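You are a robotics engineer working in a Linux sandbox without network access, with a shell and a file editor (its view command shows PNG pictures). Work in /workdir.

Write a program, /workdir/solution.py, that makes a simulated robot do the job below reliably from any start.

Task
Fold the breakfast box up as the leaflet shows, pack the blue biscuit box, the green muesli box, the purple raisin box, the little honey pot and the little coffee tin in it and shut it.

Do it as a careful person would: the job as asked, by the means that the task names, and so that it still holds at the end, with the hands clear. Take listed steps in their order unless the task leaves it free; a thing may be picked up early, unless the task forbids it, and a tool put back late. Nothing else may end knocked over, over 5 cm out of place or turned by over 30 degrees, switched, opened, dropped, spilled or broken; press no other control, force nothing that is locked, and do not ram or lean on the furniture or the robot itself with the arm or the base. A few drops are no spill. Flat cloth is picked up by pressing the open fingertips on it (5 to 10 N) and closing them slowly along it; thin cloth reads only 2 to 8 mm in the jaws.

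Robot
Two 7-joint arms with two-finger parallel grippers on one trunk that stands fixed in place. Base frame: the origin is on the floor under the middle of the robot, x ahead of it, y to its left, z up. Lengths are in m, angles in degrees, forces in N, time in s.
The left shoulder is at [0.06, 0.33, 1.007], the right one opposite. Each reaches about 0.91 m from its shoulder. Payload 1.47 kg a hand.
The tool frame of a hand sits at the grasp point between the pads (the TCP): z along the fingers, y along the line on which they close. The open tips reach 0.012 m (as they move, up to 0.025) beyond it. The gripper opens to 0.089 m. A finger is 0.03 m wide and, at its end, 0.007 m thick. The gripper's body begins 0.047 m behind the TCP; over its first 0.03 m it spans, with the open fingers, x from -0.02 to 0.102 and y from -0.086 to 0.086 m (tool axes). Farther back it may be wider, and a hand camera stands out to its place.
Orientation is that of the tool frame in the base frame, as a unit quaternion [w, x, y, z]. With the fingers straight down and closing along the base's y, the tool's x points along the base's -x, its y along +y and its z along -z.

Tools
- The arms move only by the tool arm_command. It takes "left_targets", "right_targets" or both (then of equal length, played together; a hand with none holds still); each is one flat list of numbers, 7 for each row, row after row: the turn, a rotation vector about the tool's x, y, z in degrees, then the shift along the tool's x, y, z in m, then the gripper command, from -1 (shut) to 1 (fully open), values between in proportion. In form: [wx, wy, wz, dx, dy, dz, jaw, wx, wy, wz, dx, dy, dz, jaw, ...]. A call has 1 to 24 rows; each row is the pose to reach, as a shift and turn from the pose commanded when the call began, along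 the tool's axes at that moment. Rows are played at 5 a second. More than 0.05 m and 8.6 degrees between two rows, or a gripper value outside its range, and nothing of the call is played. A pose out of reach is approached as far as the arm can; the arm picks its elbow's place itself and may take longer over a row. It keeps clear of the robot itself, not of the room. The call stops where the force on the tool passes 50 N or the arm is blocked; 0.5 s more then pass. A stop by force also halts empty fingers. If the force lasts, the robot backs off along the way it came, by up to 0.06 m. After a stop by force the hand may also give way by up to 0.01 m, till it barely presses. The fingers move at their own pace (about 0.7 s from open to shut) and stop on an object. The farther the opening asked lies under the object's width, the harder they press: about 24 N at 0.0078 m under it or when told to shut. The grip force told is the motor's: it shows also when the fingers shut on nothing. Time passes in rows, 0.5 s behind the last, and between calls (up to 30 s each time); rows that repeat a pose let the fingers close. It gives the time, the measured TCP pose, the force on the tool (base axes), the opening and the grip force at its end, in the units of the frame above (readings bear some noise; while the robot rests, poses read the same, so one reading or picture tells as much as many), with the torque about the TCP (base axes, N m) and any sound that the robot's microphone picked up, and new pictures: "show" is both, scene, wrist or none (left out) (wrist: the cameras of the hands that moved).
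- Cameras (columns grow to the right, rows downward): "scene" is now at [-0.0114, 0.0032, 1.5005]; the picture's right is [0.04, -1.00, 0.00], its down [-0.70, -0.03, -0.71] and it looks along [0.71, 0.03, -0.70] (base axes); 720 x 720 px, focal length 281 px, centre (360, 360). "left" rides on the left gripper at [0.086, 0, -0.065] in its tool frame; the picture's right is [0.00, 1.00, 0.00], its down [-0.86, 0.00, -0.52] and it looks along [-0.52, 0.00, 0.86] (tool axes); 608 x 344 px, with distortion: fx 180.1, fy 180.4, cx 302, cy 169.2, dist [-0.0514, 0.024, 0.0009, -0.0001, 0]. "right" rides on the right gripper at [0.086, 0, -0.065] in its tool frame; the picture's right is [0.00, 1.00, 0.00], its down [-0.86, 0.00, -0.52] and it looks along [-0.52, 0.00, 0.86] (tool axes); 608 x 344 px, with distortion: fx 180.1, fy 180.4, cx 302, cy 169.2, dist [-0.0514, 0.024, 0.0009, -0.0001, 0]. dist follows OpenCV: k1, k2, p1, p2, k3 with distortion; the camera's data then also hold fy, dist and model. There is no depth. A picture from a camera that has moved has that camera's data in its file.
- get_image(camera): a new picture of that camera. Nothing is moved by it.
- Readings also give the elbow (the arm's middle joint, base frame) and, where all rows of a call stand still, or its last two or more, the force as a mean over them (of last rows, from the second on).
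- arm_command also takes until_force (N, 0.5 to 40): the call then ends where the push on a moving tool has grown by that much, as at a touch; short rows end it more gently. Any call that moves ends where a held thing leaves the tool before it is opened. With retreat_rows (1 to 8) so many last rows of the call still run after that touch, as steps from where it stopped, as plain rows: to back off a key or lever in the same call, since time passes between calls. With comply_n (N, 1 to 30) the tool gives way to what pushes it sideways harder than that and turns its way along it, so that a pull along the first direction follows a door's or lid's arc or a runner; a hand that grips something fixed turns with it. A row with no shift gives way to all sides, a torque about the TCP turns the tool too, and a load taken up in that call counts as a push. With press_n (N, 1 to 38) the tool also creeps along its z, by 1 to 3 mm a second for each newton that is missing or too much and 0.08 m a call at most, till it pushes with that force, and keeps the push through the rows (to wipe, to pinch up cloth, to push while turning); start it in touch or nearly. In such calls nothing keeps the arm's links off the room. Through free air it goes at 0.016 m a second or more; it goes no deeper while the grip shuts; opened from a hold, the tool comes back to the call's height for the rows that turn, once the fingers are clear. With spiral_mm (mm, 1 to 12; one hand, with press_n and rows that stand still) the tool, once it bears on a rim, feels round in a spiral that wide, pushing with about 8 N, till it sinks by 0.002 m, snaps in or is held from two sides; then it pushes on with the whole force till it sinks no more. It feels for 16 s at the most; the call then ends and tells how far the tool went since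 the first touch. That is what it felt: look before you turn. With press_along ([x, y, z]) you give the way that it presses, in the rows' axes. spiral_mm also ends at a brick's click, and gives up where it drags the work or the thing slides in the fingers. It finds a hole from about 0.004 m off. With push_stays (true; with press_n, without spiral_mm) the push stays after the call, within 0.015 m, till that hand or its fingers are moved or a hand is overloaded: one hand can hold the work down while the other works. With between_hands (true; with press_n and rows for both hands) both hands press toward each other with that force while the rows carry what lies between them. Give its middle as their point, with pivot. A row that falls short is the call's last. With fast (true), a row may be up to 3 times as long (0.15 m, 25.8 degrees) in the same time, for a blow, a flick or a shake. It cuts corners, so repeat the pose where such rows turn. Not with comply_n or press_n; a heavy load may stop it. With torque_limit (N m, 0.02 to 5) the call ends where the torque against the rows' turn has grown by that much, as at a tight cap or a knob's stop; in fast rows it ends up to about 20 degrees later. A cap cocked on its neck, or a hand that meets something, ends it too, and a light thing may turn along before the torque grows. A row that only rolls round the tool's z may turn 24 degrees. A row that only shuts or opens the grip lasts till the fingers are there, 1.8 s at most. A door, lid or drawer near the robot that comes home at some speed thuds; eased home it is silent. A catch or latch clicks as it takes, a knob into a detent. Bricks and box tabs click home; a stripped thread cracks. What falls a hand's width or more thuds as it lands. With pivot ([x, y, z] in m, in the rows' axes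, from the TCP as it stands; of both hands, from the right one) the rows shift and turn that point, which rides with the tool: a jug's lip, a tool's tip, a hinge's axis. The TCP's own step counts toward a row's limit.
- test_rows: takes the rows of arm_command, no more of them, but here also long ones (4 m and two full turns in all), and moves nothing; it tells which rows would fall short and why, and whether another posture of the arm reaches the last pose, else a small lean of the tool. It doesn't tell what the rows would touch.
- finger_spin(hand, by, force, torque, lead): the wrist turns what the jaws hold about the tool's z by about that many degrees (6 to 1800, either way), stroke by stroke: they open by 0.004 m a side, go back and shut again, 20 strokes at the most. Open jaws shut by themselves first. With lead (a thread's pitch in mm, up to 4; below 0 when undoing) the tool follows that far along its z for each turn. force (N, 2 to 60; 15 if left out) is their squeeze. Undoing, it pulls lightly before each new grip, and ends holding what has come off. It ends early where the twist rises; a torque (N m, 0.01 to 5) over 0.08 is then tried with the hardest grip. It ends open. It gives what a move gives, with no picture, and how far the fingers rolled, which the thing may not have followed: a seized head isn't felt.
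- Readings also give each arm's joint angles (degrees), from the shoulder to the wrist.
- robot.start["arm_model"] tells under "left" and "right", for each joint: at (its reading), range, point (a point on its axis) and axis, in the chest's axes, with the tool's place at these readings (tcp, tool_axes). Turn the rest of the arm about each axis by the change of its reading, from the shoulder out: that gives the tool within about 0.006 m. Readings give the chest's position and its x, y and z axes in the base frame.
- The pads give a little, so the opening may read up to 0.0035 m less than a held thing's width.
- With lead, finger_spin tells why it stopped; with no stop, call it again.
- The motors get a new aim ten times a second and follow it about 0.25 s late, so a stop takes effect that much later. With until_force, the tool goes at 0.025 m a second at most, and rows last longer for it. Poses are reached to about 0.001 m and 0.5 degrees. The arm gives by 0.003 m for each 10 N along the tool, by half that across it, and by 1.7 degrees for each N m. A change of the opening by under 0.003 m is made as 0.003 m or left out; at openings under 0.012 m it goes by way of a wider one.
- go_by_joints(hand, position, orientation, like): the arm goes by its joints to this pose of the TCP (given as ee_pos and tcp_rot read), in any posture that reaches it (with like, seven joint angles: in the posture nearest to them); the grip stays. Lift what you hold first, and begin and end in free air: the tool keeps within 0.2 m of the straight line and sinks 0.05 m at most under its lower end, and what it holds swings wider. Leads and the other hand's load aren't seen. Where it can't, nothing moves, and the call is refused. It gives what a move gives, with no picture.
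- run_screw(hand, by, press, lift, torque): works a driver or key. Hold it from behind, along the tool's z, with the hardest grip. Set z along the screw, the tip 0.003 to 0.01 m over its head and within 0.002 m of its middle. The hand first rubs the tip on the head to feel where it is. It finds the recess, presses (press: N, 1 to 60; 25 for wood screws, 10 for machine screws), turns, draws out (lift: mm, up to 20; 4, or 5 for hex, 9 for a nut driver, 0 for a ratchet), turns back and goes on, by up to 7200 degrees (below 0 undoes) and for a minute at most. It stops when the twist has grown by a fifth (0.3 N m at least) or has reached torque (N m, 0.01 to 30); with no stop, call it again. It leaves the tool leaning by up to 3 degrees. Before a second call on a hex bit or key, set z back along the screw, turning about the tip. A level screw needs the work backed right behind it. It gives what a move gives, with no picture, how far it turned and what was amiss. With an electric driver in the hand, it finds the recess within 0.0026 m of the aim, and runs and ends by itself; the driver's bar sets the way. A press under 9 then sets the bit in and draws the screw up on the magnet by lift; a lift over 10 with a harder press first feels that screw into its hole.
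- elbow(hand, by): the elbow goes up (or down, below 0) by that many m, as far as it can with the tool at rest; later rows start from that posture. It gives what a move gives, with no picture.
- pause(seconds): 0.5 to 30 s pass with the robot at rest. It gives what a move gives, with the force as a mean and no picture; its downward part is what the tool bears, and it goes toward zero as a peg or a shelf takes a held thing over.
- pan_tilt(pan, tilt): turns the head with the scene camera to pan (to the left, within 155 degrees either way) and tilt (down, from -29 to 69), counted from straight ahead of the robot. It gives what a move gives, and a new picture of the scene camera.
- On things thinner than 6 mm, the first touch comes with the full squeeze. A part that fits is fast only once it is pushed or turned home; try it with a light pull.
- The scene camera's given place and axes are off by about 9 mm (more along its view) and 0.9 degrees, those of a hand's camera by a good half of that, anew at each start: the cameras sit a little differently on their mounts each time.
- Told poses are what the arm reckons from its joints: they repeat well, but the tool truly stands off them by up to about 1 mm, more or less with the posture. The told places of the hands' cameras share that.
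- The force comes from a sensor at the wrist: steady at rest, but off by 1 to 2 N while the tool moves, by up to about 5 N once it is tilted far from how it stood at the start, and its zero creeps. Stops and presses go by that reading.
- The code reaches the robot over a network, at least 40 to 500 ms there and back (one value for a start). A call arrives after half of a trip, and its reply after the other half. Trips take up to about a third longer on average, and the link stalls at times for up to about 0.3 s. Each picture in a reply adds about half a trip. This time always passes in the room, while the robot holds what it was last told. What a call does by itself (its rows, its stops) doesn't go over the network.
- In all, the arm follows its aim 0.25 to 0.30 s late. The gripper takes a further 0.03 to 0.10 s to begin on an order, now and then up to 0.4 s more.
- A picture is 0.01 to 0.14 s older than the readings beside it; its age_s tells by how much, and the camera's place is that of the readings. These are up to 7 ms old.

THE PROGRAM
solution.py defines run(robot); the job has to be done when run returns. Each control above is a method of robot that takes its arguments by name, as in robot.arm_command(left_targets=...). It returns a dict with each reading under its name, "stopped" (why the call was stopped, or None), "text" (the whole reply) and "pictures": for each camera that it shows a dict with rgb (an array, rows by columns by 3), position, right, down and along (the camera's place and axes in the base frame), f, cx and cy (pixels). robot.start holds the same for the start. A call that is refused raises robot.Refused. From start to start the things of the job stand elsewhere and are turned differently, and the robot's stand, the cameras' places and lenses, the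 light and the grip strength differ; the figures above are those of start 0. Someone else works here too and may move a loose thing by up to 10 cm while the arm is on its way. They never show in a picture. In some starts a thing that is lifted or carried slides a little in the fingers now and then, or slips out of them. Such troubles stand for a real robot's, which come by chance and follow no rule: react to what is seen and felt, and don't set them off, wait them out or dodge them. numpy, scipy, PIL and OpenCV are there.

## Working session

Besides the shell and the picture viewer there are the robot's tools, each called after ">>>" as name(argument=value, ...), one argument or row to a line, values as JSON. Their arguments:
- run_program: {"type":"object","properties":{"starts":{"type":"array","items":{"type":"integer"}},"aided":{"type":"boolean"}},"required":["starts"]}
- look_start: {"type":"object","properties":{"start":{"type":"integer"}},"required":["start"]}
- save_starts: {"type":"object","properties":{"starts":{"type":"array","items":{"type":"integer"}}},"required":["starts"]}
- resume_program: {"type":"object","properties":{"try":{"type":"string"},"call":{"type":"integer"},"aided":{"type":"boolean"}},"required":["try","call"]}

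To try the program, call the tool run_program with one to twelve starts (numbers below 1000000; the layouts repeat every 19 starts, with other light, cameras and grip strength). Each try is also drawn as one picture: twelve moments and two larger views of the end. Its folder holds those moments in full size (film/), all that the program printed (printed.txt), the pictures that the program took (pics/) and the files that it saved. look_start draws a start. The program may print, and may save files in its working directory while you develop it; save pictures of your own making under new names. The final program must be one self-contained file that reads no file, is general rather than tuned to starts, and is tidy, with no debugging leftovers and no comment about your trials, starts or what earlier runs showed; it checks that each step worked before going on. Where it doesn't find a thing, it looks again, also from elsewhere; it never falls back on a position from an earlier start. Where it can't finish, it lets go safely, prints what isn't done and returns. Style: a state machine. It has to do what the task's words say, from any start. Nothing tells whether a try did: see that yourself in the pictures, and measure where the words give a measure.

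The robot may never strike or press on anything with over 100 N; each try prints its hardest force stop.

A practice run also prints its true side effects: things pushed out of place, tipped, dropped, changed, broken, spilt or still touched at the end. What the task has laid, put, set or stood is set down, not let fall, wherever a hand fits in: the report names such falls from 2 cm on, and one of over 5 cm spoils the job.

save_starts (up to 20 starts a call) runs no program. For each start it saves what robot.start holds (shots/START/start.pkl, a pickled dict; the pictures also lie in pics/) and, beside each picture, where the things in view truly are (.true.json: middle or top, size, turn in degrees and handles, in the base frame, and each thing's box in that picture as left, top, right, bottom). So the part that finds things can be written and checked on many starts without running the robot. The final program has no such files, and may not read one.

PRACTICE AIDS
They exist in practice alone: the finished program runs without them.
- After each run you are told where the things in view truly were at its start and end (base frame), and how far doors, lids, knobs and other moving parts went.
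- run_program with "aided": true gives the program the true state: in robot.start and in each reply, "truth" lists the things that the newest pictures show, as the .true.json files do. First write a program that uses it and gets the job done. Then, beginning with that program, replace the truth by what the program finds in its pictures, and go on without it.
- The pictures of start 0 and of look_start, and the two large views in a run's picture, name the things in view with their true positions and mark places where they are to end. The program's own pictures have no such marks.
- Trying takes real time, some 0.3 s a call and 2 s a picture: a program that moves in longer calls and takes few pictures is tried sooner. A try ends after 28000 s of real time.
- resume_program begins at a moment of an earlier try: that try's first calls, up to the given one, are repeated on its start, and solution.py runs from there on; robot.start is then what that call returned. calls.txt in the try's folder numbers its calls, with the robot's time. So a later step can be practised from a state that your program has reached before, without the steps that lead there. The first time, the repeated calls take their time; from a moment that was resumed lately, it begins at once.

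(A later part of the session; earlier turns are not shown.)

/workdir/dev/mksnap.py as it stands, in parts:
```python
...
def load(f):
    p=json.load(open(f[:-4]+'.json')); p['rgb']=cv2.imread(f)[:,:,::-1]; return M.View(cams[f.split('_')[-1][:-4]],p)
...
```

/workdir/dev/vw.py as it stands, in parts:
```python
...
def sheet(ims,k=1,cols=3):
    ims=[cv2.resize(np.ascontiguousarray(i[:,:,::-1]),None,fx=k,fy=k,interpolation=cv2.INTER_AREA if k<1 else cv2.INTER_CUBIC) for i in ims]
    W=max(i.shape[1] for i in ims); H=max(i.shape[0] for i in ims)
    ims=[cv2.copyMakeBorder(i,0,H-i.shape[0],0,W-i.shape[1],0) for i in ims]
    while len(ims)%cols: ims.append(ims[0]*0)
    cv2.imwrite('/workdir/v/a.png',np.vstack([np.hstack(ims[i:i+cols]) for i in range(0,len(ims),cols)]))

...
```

>>> run_program(
  starts=[136,137,139,141],
  aided=true,
)

```text
start 136: the program ran to its end; ended at 1171 s after 415 calls; force stops 0; side effects: none; picture: runs/047_start136/film.png
truly, at the start (base frame, m): breakfast box middle [0.554, 0.089, 0.741], turned -115.0 degrees; blue biscuit box middle [0.617, 0.302, 0.75], turned -68.0 degrees; breakfast box inside top [0.556, 0.088, 0.743], turned -115.0 degrees; green muesli box middle [0.687, -0.219, 0.75], turned -80.0 degrees; purple raisin box middle [0.782, 0.273, 0.749], turned 20.0 degrees; little honey pot middle [0.609, -0.217, 0.75], turned 60.0 degrees; little coffee tin middle [0.471, 0.416, 0.75], turned -53.0 degrees; breakfast box right side middle [0.501, -0.026, 0.741], turned to 0.0 degrees (shut 90.0, open 0.0); breakfast box right front ear middle [0.417, 0.012, 0.741], turned to -0.0 degrees (shut 90.0, open 0.0); breakfast box right back ear middle [0.584, -0.064, 0.741], turned to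 0.0 degrees (shut 90.0, open 0.0); breakfast box right lid wing middle [0.671, -0.092, 0.741], turned to 0.0 degrees (shut 90.0, open 0.0); breakfast box inner wall middle [0.42, 0.151, 0.741], turned to -0.0 degrees (shut 90.0, open 0.0); breakfast box left front ear middle [0.523, 0.242, 0.741], turned to -0.0 degrees (shut 90.0, open 0.0); breakfast box wall top middle [0.445, 0.139, 0.741], turned to -0.0 degrees (shut 90.0, open 0.0); breakfast box front wall middle [0.471, 0.127, 0.741], turned to -0.0 degrees (shut 90.0, open 0.0); breakfast box back wall middle [0.637, 0.051, 0.741], turned to -0.0 degrees (shut 90.0, open 0.0)
truly, at the end (base frame, m): breakfast box middle [0.506, -0.101, 0.741], turned 0.0 degrees; blue biscuit box middle [0.463, -0.078, 0.753], turned -180.0 degrees; breakfast box inside top [0.506, -0.1, 0.743], turned 0.0 degrees; green muesli box middle [0.554, -0.079, 0.753], turned -180.0 degrees; purple raisin box middle [0.508, -0.126, 0.752], turned 0.0 degrees; little honey pot middle [0.569, -0.128, 0.753], turned 30.0 degrees; little coffee tin middle [0.446, -0.126, 0.753], turned -113.0 degrees; breakfast box wall top middle [0.506, -0.165, 0.792], turned to 87.0 degrees (shut 90.0, open 0.0); breakfast box front wall middle [0.506, -0.168, 0.767], turned to 89.4 degrees (shut 90.0, open 0.0); breakfast box inner wall middle [0.506, -0.161, 0.767], turned to 92.2 degrees (shut 90.0, open 0.0); breakfast box lid flap middle [0.506, -0.157, 0.772], turned to 87.6 degrees (shut 90.0, open 0.0); breakfast box left side middle [0.404, -0.101, 0.767], turned to 89.2 degrees (shut 90.0, open 0.0); breakfast box left lid wing middle [0.409, -0.097, 0.773], turned to 88.3 degrees (shut 90.0, open 0.0); breakfast box lid middle [0.506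, -0.094, 0.792], turned to 92.0 degrees (shut 90.0, open 0.0)
truly, parts that move: breakfast box right side turns from 90 (shut) to 0 (open) degrees: 0 at the start, 0 to 134.5 on the way, 89.2 at the end; breakfast box right front ear turns from 90 (shut) to 0 (open) degrees: -0 at the start, -0.7 to 144.4 on the way, 89.6 at the end; breakfast box right back ear turns from 90 (shut) to 0 (open) degrees: 0 at the start, -0.7 to 151.7 on the way, 89.4 at the end; breakfast box right lid wing turns from 90 (shut) to 0 (open) degrees: 0 at the start, 0 to 148.4 on the way, 87.8 at the end; breakfast box inner wall turns from 90 (shut) to 0 (open) degrees: -0 at the start, -0 to 108.7 on the way, 92.2 at the end; breakfast box left front ear turns from 90 (shut) to 0 (open) degrees: -0 at the start, -3.3 to 142.3 on the way, 89.6 at the end; breakfast box wall top turns from 90 (shut) to 0 (open) degrees: -0 at the start, -0.1 to 97.9 on the way, 87 at the end; breakfast box front wall turns from 90 (shut) to 0 (open) degrees: -0 at the start, -0.1 to 90.7 on the way, 89.4 at the end

start 137: the program ran to its end; ended at 1217 s after 433 calls; force stops 0; side effects: none; picture: runs/047_start137/film.png
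truly, at the start (base frame, m): breakfast box middle [0.588, -0.153, 0.741], turned -101.0 degrees; blue biscuit box middle [0.489, 0.08, 0.75], turned -44.0 degrees; breakfast box inside top [0.59, -0.153, 0.743], turned -101.0 degrees; green muesli box middle [0.471, -0.388, 0.75], turned -11.0 degrees; purple raisin box middle [0.575, 0.2, 0.749], turned -111.0 degrees; little honey pot middle [0.694, -0.378, 0.75], turned 11.0 degrees; little coffee tin middle [0.649, 0.052, 0.75], turned 71.0 degrees; breakfast box right side middle [0.564, -0.277, 0.741], turned to 0.0 degrees (shut 90.0, open 0.0); breakfast box right front ear middle [0.473, -0.26, 0.741], turned to -0.0 degrees (shut 90.0, open 0.0); breakfast box right back ear middle [0.654, -0.294, 0.741], turned to 0.0 degrees (shut 90.0, open 0.0); breakfast box front wall middle [0.498, -0.136, 0.741], turned to -0.0 degrees (shut 90.0, open 0.0); breakfast box wall top middle [0.47, -0.13, 0.741], turned to -0.0 degrees (shut 90.0, open 0.0); breakfast box inner wall middle [0.443, -0.125, 0.741], turned to -0.0 degrees (shut 90.0, open 0.0); breakfast box back wall middle [0.678, -0.17, 0.741], turned to -0.0 degrees (shut 90.0, open 0.0); breakfast box right lid wing middle [0.744, -0.301, 0.741], turned to 0.0 degrees (shut 90.0, open 0.0); breakfast box lid middle [0.763, -0.186, 0.741], turned to -0.0 degrees (shut 90.0, open 0.0)
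truly, at the end (base frame, m): breakfast box middle [0.508, -0.1, 0.741], turned 0.0 degrees; blue biscuit box middle [0.466, -0.074, 0.753], turned -179.0 degrees; breakfast box inside top [0.508, -0.098, 0.743], turned 0.0 degrees; green muesli box middle [0.557, -0.073, 0.753], turned 0.0 degrees; purple raisin box middle [0.509, -0.125, 0.752], turned -179.0 degrees; little honey pot middle [0.573, -0.125, 0.753], turned -49.0 degrees; little coffee tin middle [0.447, -0.124, 0.753], turned 11.0 degrees; breakfast box wall top middle [0.508, -0.163, 0.792], turned to 87.4 degrees (shut 90.0, open 0.0); breakfast box front wall middle [0.508, -0.167, 0.767], turned to 89.4 degrees (shut 90.0, open 0.0); breakfast box inner wall middle [0.508, -0.159, 0.767], turned to 91.7 degrees (shut 90.0, open 0.0); breakfast box lid flap middle [0.508, -0.155, 0.772], turned to 87.4 degrees (shut 90.0, open 0.0); breakfast box left side middle [0.406, -0.1, 0.767], turned to 89.5 degrees (shut 90.0, open 0.0); breakfast box left lid wing middle [0.411, -0.096, 0.773], turned to 90.8 degrees (shut 90.0, open 0.0); breakfast box lid middle [0.508, -0.092, 0.792], turned to 92.2 degrees (shut 90.0, open 0.0)
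truly, parts that move: breakfast box right side turns from 90 (shut) to 0 (open) degrees: 0 at the start, 0 to 135.5 on the way, 89.3 at the end; breakfast box right front ear turns from 90 (shut) to 0 (open) degrees: -0 at the start, -2.2 to 147.5 on the way, 89.6 at the end; breakfast box right back ear turns from 90 (shut) to 0 (open) degrees: 0 at the start, -2.2 to 152.7 on the way, 89.4 at the end; breakfast box front wall turns from 90 (shut) to 0 (open) degrees: -0 at the start, -0.8 to 90.7 on the way, 89.4 at the end; breakfast box wall top turns from 90 (shut) to 0 (open) degrees: -0 at the start, -0 to 98.5 on the way, 87.4 at the end; breakfast box inner wall turns from 90 (shut) to 0 (open) degrees: -0 at the start, -0 to 108.1 on the way, 91.7 at the end; breakfast box back wall turns from 90 (shut) to 0 (open) degrees: -0 at the start, -0.3 to 90.5 on the way, 87.4 at the end; breakfast box right lid wing turns from 90 (shut) to 0 (open) degrees: 0 at the start, 0 to 152.6 on the way, 90.2 at the end

start 139: the program ran to its end; ended at 1270 s after 439 calls; force stops 0; side effects: none; picture: runs/047_start139/film.png
truly, at the start (base frame, m): breakfast box middle [0.58, -0.097, 0.741], turned -84.0 degrees; blue biscuit box middle [0.592, 0.131, 0.75], turned -69.0 degrees; breakfast box inside top [0.582, -0.097, 0.743], turned -84.0 degrees; green muesli box middle [0.593, -0.397, 0.75], turned 18.0 degrees; purple raisin box middle [0.689, 0.126, 0.749], turned -171.0 degrees; little honey pot middle [0.67, -0.388, 0.75], turned 150.0 degrees; little coffee tin middle [0.788, 0.119, 0.75], turned 87.0 degrees; breakfast box right front ear middle [0.502, -0.233, 0.741], turned to -0.0 degrees (shut 90.0, open 0.0);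 breakfast box inner wall middle [0.433, -0.114, 0.741], turned to -0.0 degrees (shut 90.0, open 0.0); breakfast box wall top middle [0.46, -0.111, 0.741], turned to -0.0 degrees (shut 90.0, open 0.0); breakfast box front wall middle [0.489, -0.108, 0.741], turned to -0.0 degrees (shut 90.0, open 0.0); breakfast box right side middle [0.594, -0.223, 0.741], turned to 0.0 degrees (shut 90.0, open 0.0); breakfast box left front ear middle [0.474, 0.018, 0.741], turned to -0.0 degrees (shut 90.0, open 0.0)
truly, at the end (base frame, m): breakfast box middle [0.565, -0.102, 0.741], turned 0.0 degrees; blue biscuit box middle [0.522, -0.075, 0.753], turned 180.0 degrees; breakfast box inside top [0.565, -0.1, 0.743], turned 0.0 degrees; green muesli box middle [0.613, -0.077, 0.753], turned 0.0 degrees; purple raisin box middle [0.566, -0.128, 0.752], turned 180.0 degrees; little honey pot middle [0.627, -0.129, 0.753], turned 121.0 degrees; little coffee tin middle [0.505, -0.127, 0.753], turned 27.0 degrees; breakfast box wall top middle [0.565, -0.165, 0.792], turned to 87.4 degrees (shut 90.0, open 0.0); breakfast box left side middle [0.463, -0.101, 0.767], turned to 89.2 degrees (shut 90.0, open 0.0); breakfast box left lid wing middle [0.468, -0.097, 0.773], turned to 90.7 degrees (shut 90.0, open 0.0); breakfast box front wall middle [0.565, -0.168, 0.767], turned to 89.4 degrees (shut 90.0, open 0.0); breakfast box inner wall middle [0.565, -0.161, 0.767], turned to 91.8 degrees (shut 90.0, open 0.0); breakfast box lid flap middle [0.565, -0.157, 0.772], turned to 87.6 degrees (shut 90.0, open 0.0)
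truly, parts that move: breakfast box right front ear turns from 90 (shut) to 0 (open) degrees: -0 at the start, -5.6 to 144.2 on the way, 89.6 at the end; breakfast box inner wall turns from 90 (shut) to 0 (open) degrees: -0 at the start, -0 to 108.9 on the way, 91.8 at the end; breakfast box wall top turns from 90 (shut) to 0 (open) degrees: -0 at the start, -0 to 98.2 on the way, 87.4 at the end; breakfast box front wall turns from 90 (shut) to 0 (open) degrees: -0 at the start, -0.1 to 90.8 on the way, 89.4 at the end; breakfast box right side turns from 90 (shut) to 0 (open) degrees: 0 at the start, 0 to 137.3 on the way, 89.2 at the end; breakfast box left front ear turns from 90 (shut) to 0 (open) degrees: -0 at the start, -1.7 to 146.1 on the way, 89.6 at the end; breakfast box back wall turns from 90 (shut) to 0 (open) degrees: -0 at the start, -0.8 to 90.5 on the way, 87.4 at the end; breakfast box left side turns from 90 (shut) to 0 (open) degrees: 0 at the start, 0 to 135.2 on the way, 89.2 at the end

start 141: the program ran to its end; ended at 1097 s after 393 calls; force stops 0; side effects: none; picture: runs/047_start141/film.png
truly, at the start (base frame, m): breakfast box middle [0.571, -0.028, 0.741], turned -63.0 degrees; blue biscuit box middle [0.518, 0.386, 0.75], turned -123.0 degrees; breakfast box inside top [0.572, -0.027, 0.743], turned -63.0 degrees; green muesli box middle [0.585, -0.259, 0.75], turned 7.0 degrees; purple raisin box middle [0.668, 0.274, 0.749], turned 178.0 degrees; little honey pot middle [0.595, -0.393, 0.75], turned 48.0 degrees; little coffee tin middle [0.471, 0.196, 0.75], turned -46.0 degrees; breakfast box left side middle [0.513, 0.085, 0.741], turned to 0.0 degrees (shut 90.0, open 0.0); breakfast box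 left front ear middle [0.431, 0.043, 0.741], turned to -0.0 degrees (shut 90.0, open 0.0); breakfast box inner wall middle [0.439, -0.095, 0.741], turned to -0.0 degrees (shut 90.0, open 0.0); breakfast box right front ear middle [0.545, -0.182, 0.741], turned to -0.0 degrees (shut 90.0, open 0.0); breakfast box wall top middle [0.464, -0.082, 0.741], turned to -0.0 degrees (shut 90.0, open 0.0); breakfast box front wall middle [0.489, -0.069, 0.741], turned to -0.0 degrees (shut 90.0, open 0.0); breakfast box left back ear middle [0.595, 0.126, 0.741], turned to 0.0 degrees (shut 90.0, open 0.0); breakfast box right side middle [0.628, -0.141, 0.741], turned to 0.0 degrees (shut 90.0, open 0.0); breakfast box left lid wing middle [0.68, 0.157, 0.741], turned to 0.0 degrees (shut 90.0, open 0.0)
truly, at the end (base frame, m): breakfast box middle [0.509, -0.103, 0.741], turned -1.0 degrees; blue biscuit box middle [0.468, -0.075, 0.753], turned 180.0 degrees; breakfast box inside top [0.509, -0.102, 0.743], turned -1.0 degrees; green muesli box middle [0.556, -0.078, 0.753], turned 180.0 degrees; purple raisin box middle [0.51, -0.127, 0.752], turned 180.0 degrees; little honey pot middle [0.571, -0.13, 0.753], turned 18.0 degrees; little coffee tin middle [0.448, -0.128, 0.753], turned -106.0 degrees; breakfast box wall top middle [0.508, -0.167, 0.792], turned to 86.8 degrees (shut 90.0, open 0.0); breakfast box front wall middle [0.508, -0.17, 0.767], turned to 89.4 degrees (shut 90.0, open 0.0); breakfast box inner wall middle [0.508, -0.163, 0.767], turned to 92.4 degrees (shut 90.0, open 0.0); breakfast box lid flap middle [0.508, -0.159, 0.771], turned to 88.9 degrees (shut 90.0, open 0.0); breakfast box left side middle [0.407, -0.102, 0.767], turned to 89.2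 degrees (shut 90.0, open 0.0); breakfast box left lid wing middle [0.411, -0.1, 0.773], turned to 88.5 degrees (shut 90.0, open 0.0); breakfast box lid middle [0.509, -0.098, 0.792], turned to 91.0 degrees (shut 90.0, open 0.0)
truly, parts that move: breakfast box left side turns from 90 (shut) to 0 (open) degrees: 0 at the start, 0 to 135.3 on the way, 89.2 at the end; breakfast box left front ear turns from 90 (shut) to 0 (open) degrees: -0 at the start, -1.9 to 145.5 on the way, 89.6 at the end; breakfast box inner wall turns from 90 (shut) to 0 (open) degrees: -0 at the start, -0 to 109.2 on the way, 92.4 at the end; breakfast box right front ear turns from 90 (shut) to 0 (open) degrees: -0 at the start, -4.1 to 142.6 on the way, 89.6 at the end; breakfast box wall top turns from 90 (shut) to 0 (open) degrees: -0 at the start, -0 to 98 on the way, 86.8 at the end; breakfast box front wall turns from 90 (shut) to 0 (open) degrees: -0 at the start, -0.8 to 90.7 on the way, 89.4 at the end; breakfast box left back ear turns from 90 (shut) to 0 (open) degrees: 0 at the start, -1.8 to 154.7 on the way, 90.3 at the end; breakfast box right side turns from 90 (shut) to 0 (open) degrees: 0 at the start, 0 to 136.5 on the way, 89.2 at the end
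```

```bash
cd /workdir; cat > dev/scan.py <<'E'
import sys,re,glob,pickle; sys.path.insert(0,'/workdir/dev'); sys.dont_write_bytecode=True
import main as M,numpy as np
for d in sorted(glob.glob('/workdir/runs/'+sys.argv[1])):
    L=open(d+'/log.txt').read().splitlines(); print('#',d[14:],L[-2][:60],L[-1]); st=''; out=[]; errs=[]; ang=[]
    for l in L:
        if l.startswith('=='): st=l.split()[1]; continue
        if l.startswith(('Trouble','Not done','Traceback')): out.append(l[:150])
        if m:=re.match(r' +table (.*)',l): out.append('table '+m.group(1))
        if m:=re.match(r' +box .*err \[ *([-\d.]+) +([-\d.]+) *\] ([-\d.]+)(.*)',l):
            errs.append([abs(float(x)) for x in m.groups()[:3]])
            ang+=[f'{k}={a}/{b}' for k,a,b in re.findall(r'(\w+)=(-?\d+)/(-?\d+)',m.group(4)) if abs(int(a)-int(b))>4 and k not in('FL','WT','IW','rfE','lfE') or st=='ears' and k in('rfE','lfE') and abs(int(a)-int(b))>4]
        if re.match(r' *\d+ ',l):
            F=[np.linalg.norm([float(x) for x in f.split(',')]) for f in re.findall(r'F\(([-\d,]+)\)',l)]; n=l.split()[0]
            if F and max(F)>31: out.append(f'{n}:{st}:F{max(F):.0f}')
            if F and 'travel' in l and max(F)>5 and st not in('',): out.append(f'{n}:{st}:travelF{max(F):.0f}')
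            if '##' in l:
                t=l.split('##')[1].strip()
                if 'ELBOW' in l or ('touch' in t and ('set_down' in l or 'feel_table' in l)): continue
                out.append(f'{n}:{st}:'+re.sub(r'stopped in row \d+ ','',t).replace('the held thing left the tool','left')[:70])
            if st in('sides','ears','front_wall','lid_edges','back_wall') and re.search(r' (biscuit|muesli|coffee|honey|raisin)\(',l) and 'carry' not in l and 'set_down' not in l and 'park' not in l: out.append(f'{n}:{st}:moved '+' '.join(re.findall(r' (biscuit|muesli|coffee|honey|raisin)\(',l)))
    s=pickle.load(open(d+'/snaps.pkl','rb')); tr=pickle.loads(s[max(s)])[1]['tries']
    print('  ',' | '.join(out)); print('   err',np.max(errs,0),'angles',' '.join(dict.fromkeys(ang)),'tries',{k.split()[-2] if k.endswith(('box','pot','tin')) else k:v for k,v in tr.items() if v>1})
E
python3 dev/scan.py '047_*'
```

```text
# 047_start136 The box is folded, packed and shut. end t=1171 real=3334 cpu=67
   table 0.7406 | 184:front_wall:heard: click, click
   err [2.1 2.3 0.6] angles  tries {'honey': 2, 'the': 4, 'muesli': 2, 'raisin': 2}
# 047_start137 The box is folded, packed and shut. end t=1216 real=3392 cpu=67
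   table 0.7401 | 213:front_wall:heard: click, click
   err [3.4 1.8 0.8] angles  tries {'coffee': 2, 'biscuit': 2, 'raisin': 2, 'the': 4}
# 047_start139 The box is folded, packed and shut. end t=1270 real=3574 cpu=73
   table 0.7391 | 216:front_wall:heard: click, click
   err [2.3 2.9 0.5] angles FW=84/89 tries {'biscuit': 2, 'raisin': 2, 'coffee': 2, 'the': 5}
# 047_start141 The box is folded, packed and shut. end t=1097 real=3252 cpu=65
   table 0.7412 | 178:front_wall:heard: click, click | 383:shutting:(right hand): left
   err [1.2 1.3 0.4] angles rbE=85/90 tries {'muesli': 2, 'coffee': 2, 'the': 4}
```

```bash
cd /workdir && ls v | head -60 | tr '\n' ' '; ls pics | head
```

```text
a.png b.png d1.txt d2.txt main_038.py main_039.py main_047.py mont0.png mont1.png 
```

```bash
cd /workdir && ls runs/002_start11/pics runs/003_start9/pics 2>/dev/null | head -30 | tr '\n' ' '; python3 - <<'E'
import sys,glob,json; sys.path.insert(0,'dev'); import numpy as np,cv2
# the hand picture that was taken nearest to the leaflet and looks at it most level
best=[]
for f in glob.glob('runs/00[2-4]*/pics/*.json'):
    if 'true' in f: continue
    p=json.load(open(f)); best.append((round(p['along'][0],2),p['position'],f))
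print(sorted(best)[-4:])
E
```

```text
runs/002_start11/pics: 000_left.json 000_left.png 000_right.json 000_right.png 000_scene.json 000_scene.png 003_right.json 003_right.png 003_scene.json 003_scene.png 004_right.json 004_right.png 005_right.json 005_right.png 008_right.json 008_right.png 009_right.json 009_right.png 010_right.json 010_right.png  runs/003_start9/pics: 000_left.json 000_left.png 000_right.json 000_right.png 000_scene.json 000_scene.png 011_right.json [(0.63, [-0.0177, -0.0084, 1.4916], 'runs/004_start9/pics/000_scene.json'), (0.97, [0.5921, -0.3601, 0.9052], 'runs/002_start11/pics/003_right.json'), (0.97, [0.6719, -0.2802, 0.9156], 'runs/002_start11/pics/004_right.json'), (0.97, [0.6724, -0.4607, 0.915], 'runs/002_start11/pics/005_right.json')]
```

```bash
cd /workdir && python3 - <<'E'
import sys; sys.path.insert(0,'dev'); import vw,cv2
vw.sheet([cv2.imread(f'runs/002_start11/pics/{n}_right.png')[:230,130:480,::-1] for n in ('004','005')],2,2)
E
```

```text
(no output)
```

View /workdir/v/a.png

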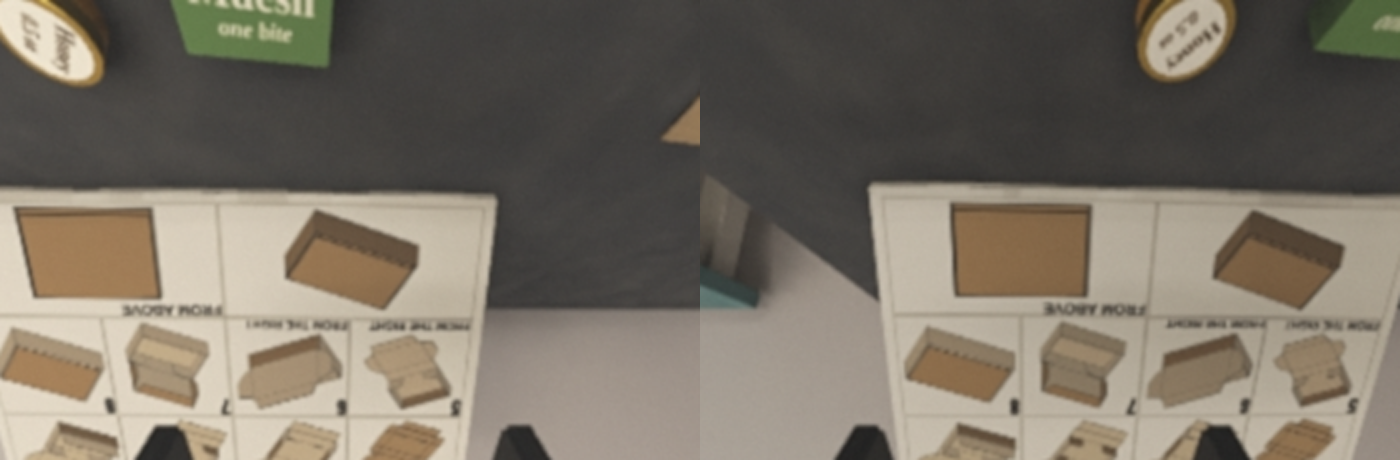

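```bash
cd /workdir && cp -r src v/src_047 && cat dev/kin.py | head -60; python3 - <<'E'
import sys; sys.path.insert(0,'dev'); import vw,cv2
vw.sheet([cv2.imread(f'runs/002_start11/pics/003_right.png')[::-1,::-1,::-1][40:260,170:440]],3.5,1)
E
```

```text
import numpy as np
from scipy.spatial.transform import Rotation as Rot
def q2R(q): return Rot.from_quat([q[1],q[2],q[3],q[0]]).as_matrix()
def R2q(R):
    x,y,z,w=Rot.from_matrix(R).as_quat(); return [float(w),float(x),float(y),float(z)]
def unit(v): v=np.asarray(v,float); return v/np.linalg.norm(v)
def frame(z,x):
    z=unit(z); x=np.asarray(x,float); x=unit(x-z*(x@z)); return np.c_[x,np.cross(z,x),z]
def rot(axis,deg):
    x,y,z=axis; a=np.radians(deg); K=np.array([[0,-z,y],[z,0,-x],[-y,x,0.]])
    return np.eye(3)+np.sin(a)*K+(1-np.cos(a))*K@K
class Kin:
    def __init__(s,start,h):
        m=start['arm_model'][h]; c=np.array(start['chest position']); A=np.array(start['chest axes']).T
        s.at=np.array(m['at']); s.lo,s.hi=np.array(m['range']).T
        s.pt=np.array(m['point'])@A.T+c; s.ax=np.array([unit(A@a) for a in m['axis']])
        s.tcp=A@m['tcp']+c; T=A@np.array(m['tool_axes']).T; s.R=frame(T[:,2],T[:,0]); s.h=h
    def fk(s,q):
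        R=np.eye(3); t=np.zeros(3); P=[];A=[]
        for i in range(7):
            P.append(R@s.pt[i]+t); A.append(R@s.ax[i])
            Ri=rot(s.ax[i],q[i]-s.at[i]); t=t+R@(s.pt[i]-Ri@s.pt[i]); R=R@Ri
        return R@s.tcp+t,R@s.R,np.array(P),np.array(A)
    def ik(s,p,R,q0,pref=None,w=None,n=80):
        q=np.array(q0,float)
        for it in range(n):
            pp,RR,P,A=s.fk(q)
            e=np.r_[p-pp,0.3*Rot.from_matrix(R@RR.T).as_rotvec()]
            J=np.vstack([np.cross(A,pp-P).T,0.3*A.T])
            Ji=J.T@np.linalg.inv(J@J.T+1e-4*np.eye(6))
            dq=np.degrees(Ji@e)
            if pref is not None and it<n-15:
                nv=np.linalg.svd(J)[2][-1]
                dq+=0.3*nv*(nv@(w*(pref-q)))/max(nv@(w*nv),0.2)
            m=np.abs(dq).max()
            q=np.clip(q+dq*min(1,15/max(m,1e-9)),s.lo+3,s.hi-3)
            if m<0.02: break
        pp,RR,P,A=s.fk(q)
        return q,np.linalg.norm(np.r_[p-pp,0.3*Rot.from_matrix(R@RR.T).as_rotvec()])
```

View /workdir/v/a.png

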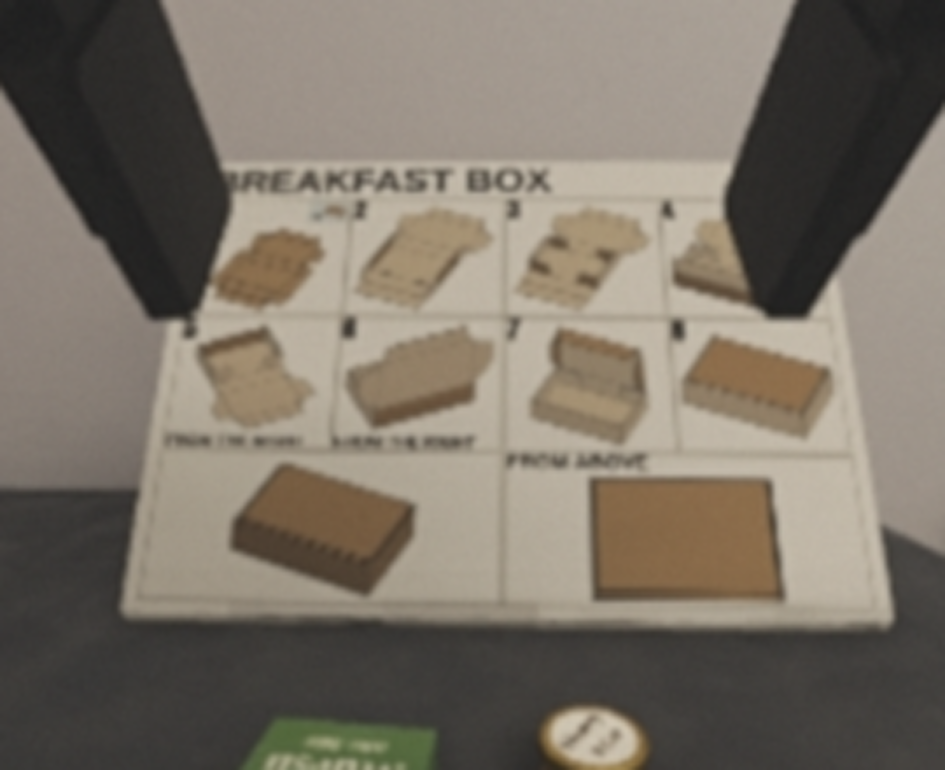

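```bash
cd /workdir; wc -l src/*.py; cat src/a_base.py
```

```text
  354 src/a_base.py
  442 src/b_vision.py
  371 src/c_plans.py
  511 src/d_job.py
  203 src/e_states.py
 1881 total
"""Folds the breakfast box, packs the five things into it and shuts it.

Lengths are in m and angles in degrees. The box frame lies on the table under
the middle of the box's base: x runs along the front wall, y toward the lid.
"""
import re
from collections import Counter, namedtuple
from contextlib import suppress
from functools import cache, partial
from itertools import groupby, islice, product

import cv2
import numpy as np
from scipy.optimize import least_squares
from scipy.spatial.distance import cdist
from scipy.spatial.transform import Rotation


class Trouble(Exception):
    """A step did not come out as it should."""


class Lost(Trouble):
    """The thing in the hand has left the fingers."""


class GiveUp(Trouble):
    """Trying again is of no use."""


# ---------------------------------------------------------------- geometry

UP = np.array([0.0, 0.0, 1.0])


def sind(angle):
    return np.sin(np.radians(angle))


def cosd(angle):
    return np.cos(np.radians(angle))


def wrap(angle, period=360):
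    return (angle + period / 2) % period - period / 2


def unit(vector):
    return np.asarray(vector, float) / np.linalg.norm(vector)


def heading(azimuth):
    return np.array([cosd(azimuth), sind(azimuth), 0.0])


def bearing(vector):
    return np.degrees(np.arctan2(vector[1], vector[0]))


def turn(vector):
    """The matrix of a rotation vector in degrees."""
    return Rotation.from_rotvec(np.radians(vector)).as_matrix()


def turn_vector(matrix):
    return np.degrees(Rotation.from_matrix(matrix).as_rotvec())


def attitude(camera, lean=0.0, toward=0.0):
    """Fingers down, the camera on the side `camera`, the hand leaning `toward`."""
    upright = np.column_stack([heading(camera), heading(camera - 90), -UP])
    return turn(lean * heading(toward + 90)) @ upright


def split_attitude(axes):
    """The camera's side and the rotation vector of the lean."""
    axis = np.cross(UP, -axes[:, 2])
    size = np.linalg.norm(axis)
    lean = axis / max(size, 1e-9) * np.degrees(np.arctan2(size, -axes[2, 2]))
    return bearing(turn(-lean) @ axes[:, 0]), lean


class Frame:
    """Where a thing stands: a point under it and its turn about the vertical."""

    def __init__(self, x, y, z, yaw):
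        self.origin = np.array([x, y, z], float)
        self.yaw = float(yaw)
        self.axes = turn(yaw * UP)

    def world(self, points):
        return self.origin + np.asarray(points, float) @ self.axes.T

    def local(self, points):
        return (np.asarray(points, float) - self.origin) @ self.axes

    def moved(self, dx=0.0, dy=0.0, dyaw=0.0, dz=0.0):
        return Frame(*(self.origin + [dx, dy, dz]), self.yaw + dyaw)

    def toward(self, other, share):
        dx, dy, _ = (other.origin - self.origin) * share
        return self.moved(dx, dy, wrap(other.yaw - self.yaw) * share)

    def pose(self, tip, axes, width=0.0):
        """A hand's pose from its fingertips' middle and attitude in this frame."""
        return pose_at(self.world(tip), self.axes @ axes, width)


# ---------------------------------------------------------------- the arms

OPEN = 0.089
FINGER_HALF_WIDTH = 0.015
FINGER_END = 0.0063
REACH = 0.71
ROLL_RANGE = 160
SIDEWAYS = {'left': 1, 'right': -1}
OTHER = {'left': 'right', 'right': 'left'}

Pose = namedtuple('Pose', 'tcp axes width')


def tip_length(width):
    """How far the fingertips reach beyond the TCP at this opening."""
    return np.sqrt(0.055 ** 2 - (width / 2 - 0.009) ** 2) - 0.0299


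def pose_at(tip, axes, width):
    return Pose(tip - axes[:, 2] * tip_length(width), axes, width)


def tip_of(pose):
    return pose.tcp + pose.axes[:, 2] * tip_length(pose.width)


def shifted(pose, shift):
    return pose._replace(tcp=pose.tcp + shift)


def is_near(pose, other, distance, angle):
    return (np.linalg.norm(pose.tcp - other.tcp) < distance
            and np.linalg.norm(turn_vector(pose.axes.T @ other.axes)) < angle)


def shoulder(hand):
    return np.array([0.06, 0.33 * SIDEWAYS[hand], 1.007])


def pressing(hand, pose, push):
    """The pose to aim at so that the arm, which gives, presses down at `pose` with about `push` newtons."""
    return shifted(pose, -push * (0.00033 * unit((pose.tcp - shoulder(hand)) * [1, 1, 0]) + 0.0007 * UP))


def wrist_of(pose):
    return pose.tcp - 0.265 * pose.axes[:, 2]


def stretch(hand, pose):
    return np.linalg.norm(wrist_of(pose) - shoulder(hand))


def roll(hand, pose):
    """How far the camera is turned from the side that faces away from the shoulder."""
    return wrap(split_attitude(pose.axes)[0] - bearing(wrist_of(pose) - shoulder(hand)))


def comfort(hand, poses):
    """The room, in m, that these poses leave to the arm's limits; below 0 it can't do them."""
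    rolls = np.unwrap([roll(hand, pose) for pose in poses], period=360)
    return min(REACH - max(stretch(hand, pose) for pose in poses),
               0.002 * (ROLL_RANGE - np.abs(rolls).max()))


def rows_through(start, poses, step):
    """Straight pieces from `start` through the poses, cut into rows of `step` at the most."""
    rows, step_turn = [], min(8.0, 700 * step)
    for goal in poses:
        shift, swing = goal.tcp - start.tcp, turn_vector(start.axes.T @ goal.axes)
        count = int(np.ceil(max(1, np.linalg.norm(shift) / step, np.linalg.norm(swing) / step_turn)))
        rows += [Pose(start.tcp + shift * share, start.axes @ turn(swing * share), goal.width)
                 for share in np.linspace(0, 1, count + 1)[1:]]
        start = goal
    return rows


def swing_through(hand, start, goal):
    """Poses from `start` to `goal` that roll the wrist the way its range allows."""
    (side, lean), (goal_side, goal_lean) = split_attitude(start.axes), split_attitude(goal.axes)
    swing = wrap(goal_side - side)
    swing += 360 * np.round((roll(hand, goal) - roll(hand, start) - swing) / 360)
    tip = tip_of(start._replace(width=goal.width))
    shift = tip_of(goal) - tip
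    count = int(1 + max((abs(swing) + np.linalg.norm(goal_lean - lean)) / 7.9, np.linalg.norm(shift) / 0.1))
    return [pose_at(tip + shift * share,
                    turn(lean + (goal_lean - lean) * share) @ attitude(side + swing * share), goal.width)
            for share in np.linspace(0, 1, count + 1)[1:]]


class Arms:
    """Moves the hands through absolute poses and keeps the newest readings."""

    def __init__(self, robot):
        self.robot = robot
        self.readings = dict(robot.start)
        self.aim = {hand: self.measured(hand) for hand in SIDEWAYS}
        self.carrying = None
        self.clicks = 0

    def measured(self, hand):
        w, x, y, z = self.readings[hand + '_tcp_rot']
        return Pose(np.array(self.readings[hand + '_ee_pos']),
                    Rotation.from_quat([x, y, z, w]).as_matrix(), self.width(hand))

    def width(self, hand):
        return min(self.readings[hand + '_grip_width'], OPEN)

    def force(self, hand):
        return np.array(self.readings[hand + '_contact_force'])

    def elbow_lean(self, hand):
        """How far the elbow is swung aside from its highest place."""
        along = unit(wrist_of(self.measured(hand)) - shoulder(hand))
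        bend, highest = (unit(np.cross(along, way)) for way in (self.readings[hand + '_elbow'] - shoulder(hand), UP))
        return np.degrees(np.arccos(np.clip(bend @ highest, -1, 1)))

    def note(self, reply):
        self.readings.update(reply)
        self.clicks += sum(line.count('click') for line in reply['text'].splitlines() if line.startswith('heard'))
        return reply

    def pause(self, seconds):
        self.note(self.robot.pause(seconds=seconds))

    def aim_at_measured(self, hand):
        self.aim[hand] = self.measured(hand)._replace(width=self.aim[hand].width)

    def command(self, rows, **options):
        """One call with a list of poses for each hand; gives the reason of a stop."""
        targets = {}
        for hand, poses in rows.items():
            tcp, axes, _ = self.aim[hand]
            targets[hand + '_targets'] = [
                float(value) for pose in poses
                for value in (*turn_vector(axes.T @ pose.axes), *(axes.T @ (pose.tcp - tcp)),
                              np.clip(2 * pose.width / OPEN - 1, -1, 1))]
        reply = self.note(self.robot.arm_command(**targets, show='none', **options))
        for hand, poses in rows.items():
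            self.aim[hand] = poses[-1]
        if 'is now the measured' in reply['text']:
            for hand in SIDEWAYS:
                self.aim_at_measured(hand)
        elif reply['stopped']:
            for hand in rows:
                self.aim_at_measured(hand)
        return reply['stopped']

    def play(self, rows):
        """Plays rows to their end. A card that springs out of the fingers only interrupts them."""
        interruptions = 0
        while any(rows.values()):
            before = dict(self.aim)
            count = min(24, max(map(len, rows.values())))
            part = {hand: (poses + [poses[-1] if poses else before[hand]] * count)[:count]
                    for hand, poses in rows.items()}
            stop = self.command(part)
            if not stop:
                rows = {hand: poses[count:] for hand, poses in rows.items()}
                continue
            if 'left the' in stop and self.carrying:
                raise Lost(f'the {self.carrying} slipped out of the fingers')
            interruptions += 1
            if 'left the' not in stop or interruptions > 8:
                raise Trouble(stop)
            row = re.search(r'row (\d+)', stop)
            done = min(int(row.group(1)), count) - 1 if row else count - 1
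            rest = {hand: rows.get(hand, [])[done:] or [part.get(hand, [before[hand]])[-1]] for hand in SIDEWAYS}
            rows = {hand: rows_through(self.aim[hand], poses[:1], 0.04) + poses[1:] for hand, poses in rest.items()}

    def move(self, hand, poses, step=0.04):
        self.play({hand: rows_through(self.aim[hand], poses, step)})

    def move_both(self, left, right, step=0.01):
        """Both hands in step, through pairs of poses."""
        rows = {'left': [], 'right': []}
        last = dict(self.aim)
        for pair in zip(left, right):
            pieces = {hand: rows_through(last[hand], [goal], step) for hand, goal in zip(rows, pair)}
            count = max(map(len, pieces.values()))
            for hand, piece in pieces.items():
                rows[hand] += piece + piece[-1:] * (count - len(piece))
                last[hand] = piece[-1]
        self.play(rows)

    def route(self, hand, goal, level):
        """Up to fingertip height `level`, across, and down to the goal, with a rest at each corner."""
        start = self.aim[hand]
        above_start, above_goal = (shifted(pose, UP * max(0.0, level - tip_of(pose)[2])) for pose in (start, goal))
        poses = [above_start] * 2 if above_start.tcp[2] > start.tcp[2] + 0.002 else []
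        poses += swing_through(hand, above_start, above_goal) + [above_goal]
        return poses + [goal] * 2 if above_goal.tcp[2] > goal.tcp[2] + 0.002 else poses

    def travel(self, hand, goal, level):
        """Goes through free air, keeps the elbow up and makes sure that the hand has arrived."""
        self.move(hand, self.route(hand, goal, level), 0.045)
        if self.elbow_lean(hand) > 25:
            self.note(self.robot.elbow(hand=hand, by=0.3))
        for _ in range(2):
            if is_near(self.measured(hand), goal, 0.0018, 1.2):
                return
            self.aim_at_measured(hand)
            self.move(hand, [goal] * 2)
        if not is_near(self.measured(hand), goal, 0.003, 3):
            self.aim_at_measured(hand)
            raise Trouble(f'the {hand} hand does not get to its place')

    def feel(self, hand, goal, force):
        """Goes slowly toward the goal; tells whether the hand met something on the way."""
        distance = np.linalg.norm(goal.tcp - self.aim[hand].tcp)
        stop = self.command({hand: rows_through(self.aim[hand], [goal], max(0.004, distance / 23))},
                            until_force=force)
        if stop and 'left the' in stop and self.carrying:
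            raise Lost(f'the {self.carrying} slipped out of the fingers')
        return bool(stop)

    def bear(self, hand, poses, force, step):
        """Comes down at the first pose till it presses with this force, and keeps that depth through the others."""
        unloaded, push = self.force(hand)[2], force
        for _ in range(6):
            self.move(hand, [pressing(hand, poses[0], push)] * 2, 0.004)
            missing = force - (self.force(hand)[2] - unloaded)
            if abs(missing) < 0.8 + 0.12 * force:
                break
            push += 0.8 * missing
        if missing > 0.8 * force:
            raise Trouble(f'the {hand} hand finds nothing to press on')
        self.move(hand, [pressing(hand, pose, push) for pose in poses[1:]], step)

    @staticmethod
    def home(hand):
        """A pose beside the robot, out of the head camera's sight of the table."""
        return pose_at(np.array([0.3, 0.42 * SIDEWAYS[hand], 0.96]), attitude(0), OPEN)

    def take_posture(self, hand):
        """Goes home by the joints, with the elbow up."""
        goal = self.home(hand)
        x, y, z, w = Rotation.from_matrix(goal.axes).as_quat()
        try:
            self.note(self.robot.go_by_joints(
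                hand=hand, position=goal.tcp.tolist(), orientation=[float(w), float(x), float(y), float(z)],
                like=[-20.0, -30.0, 0.0, 140.0, 0.0, 75.0, -20.0]))
            self.aim[hand] = goal._replace(width=self.aim[hand].width)
        except self.robot.Refused:
            self.travel(hand, goal, 0.0)
```

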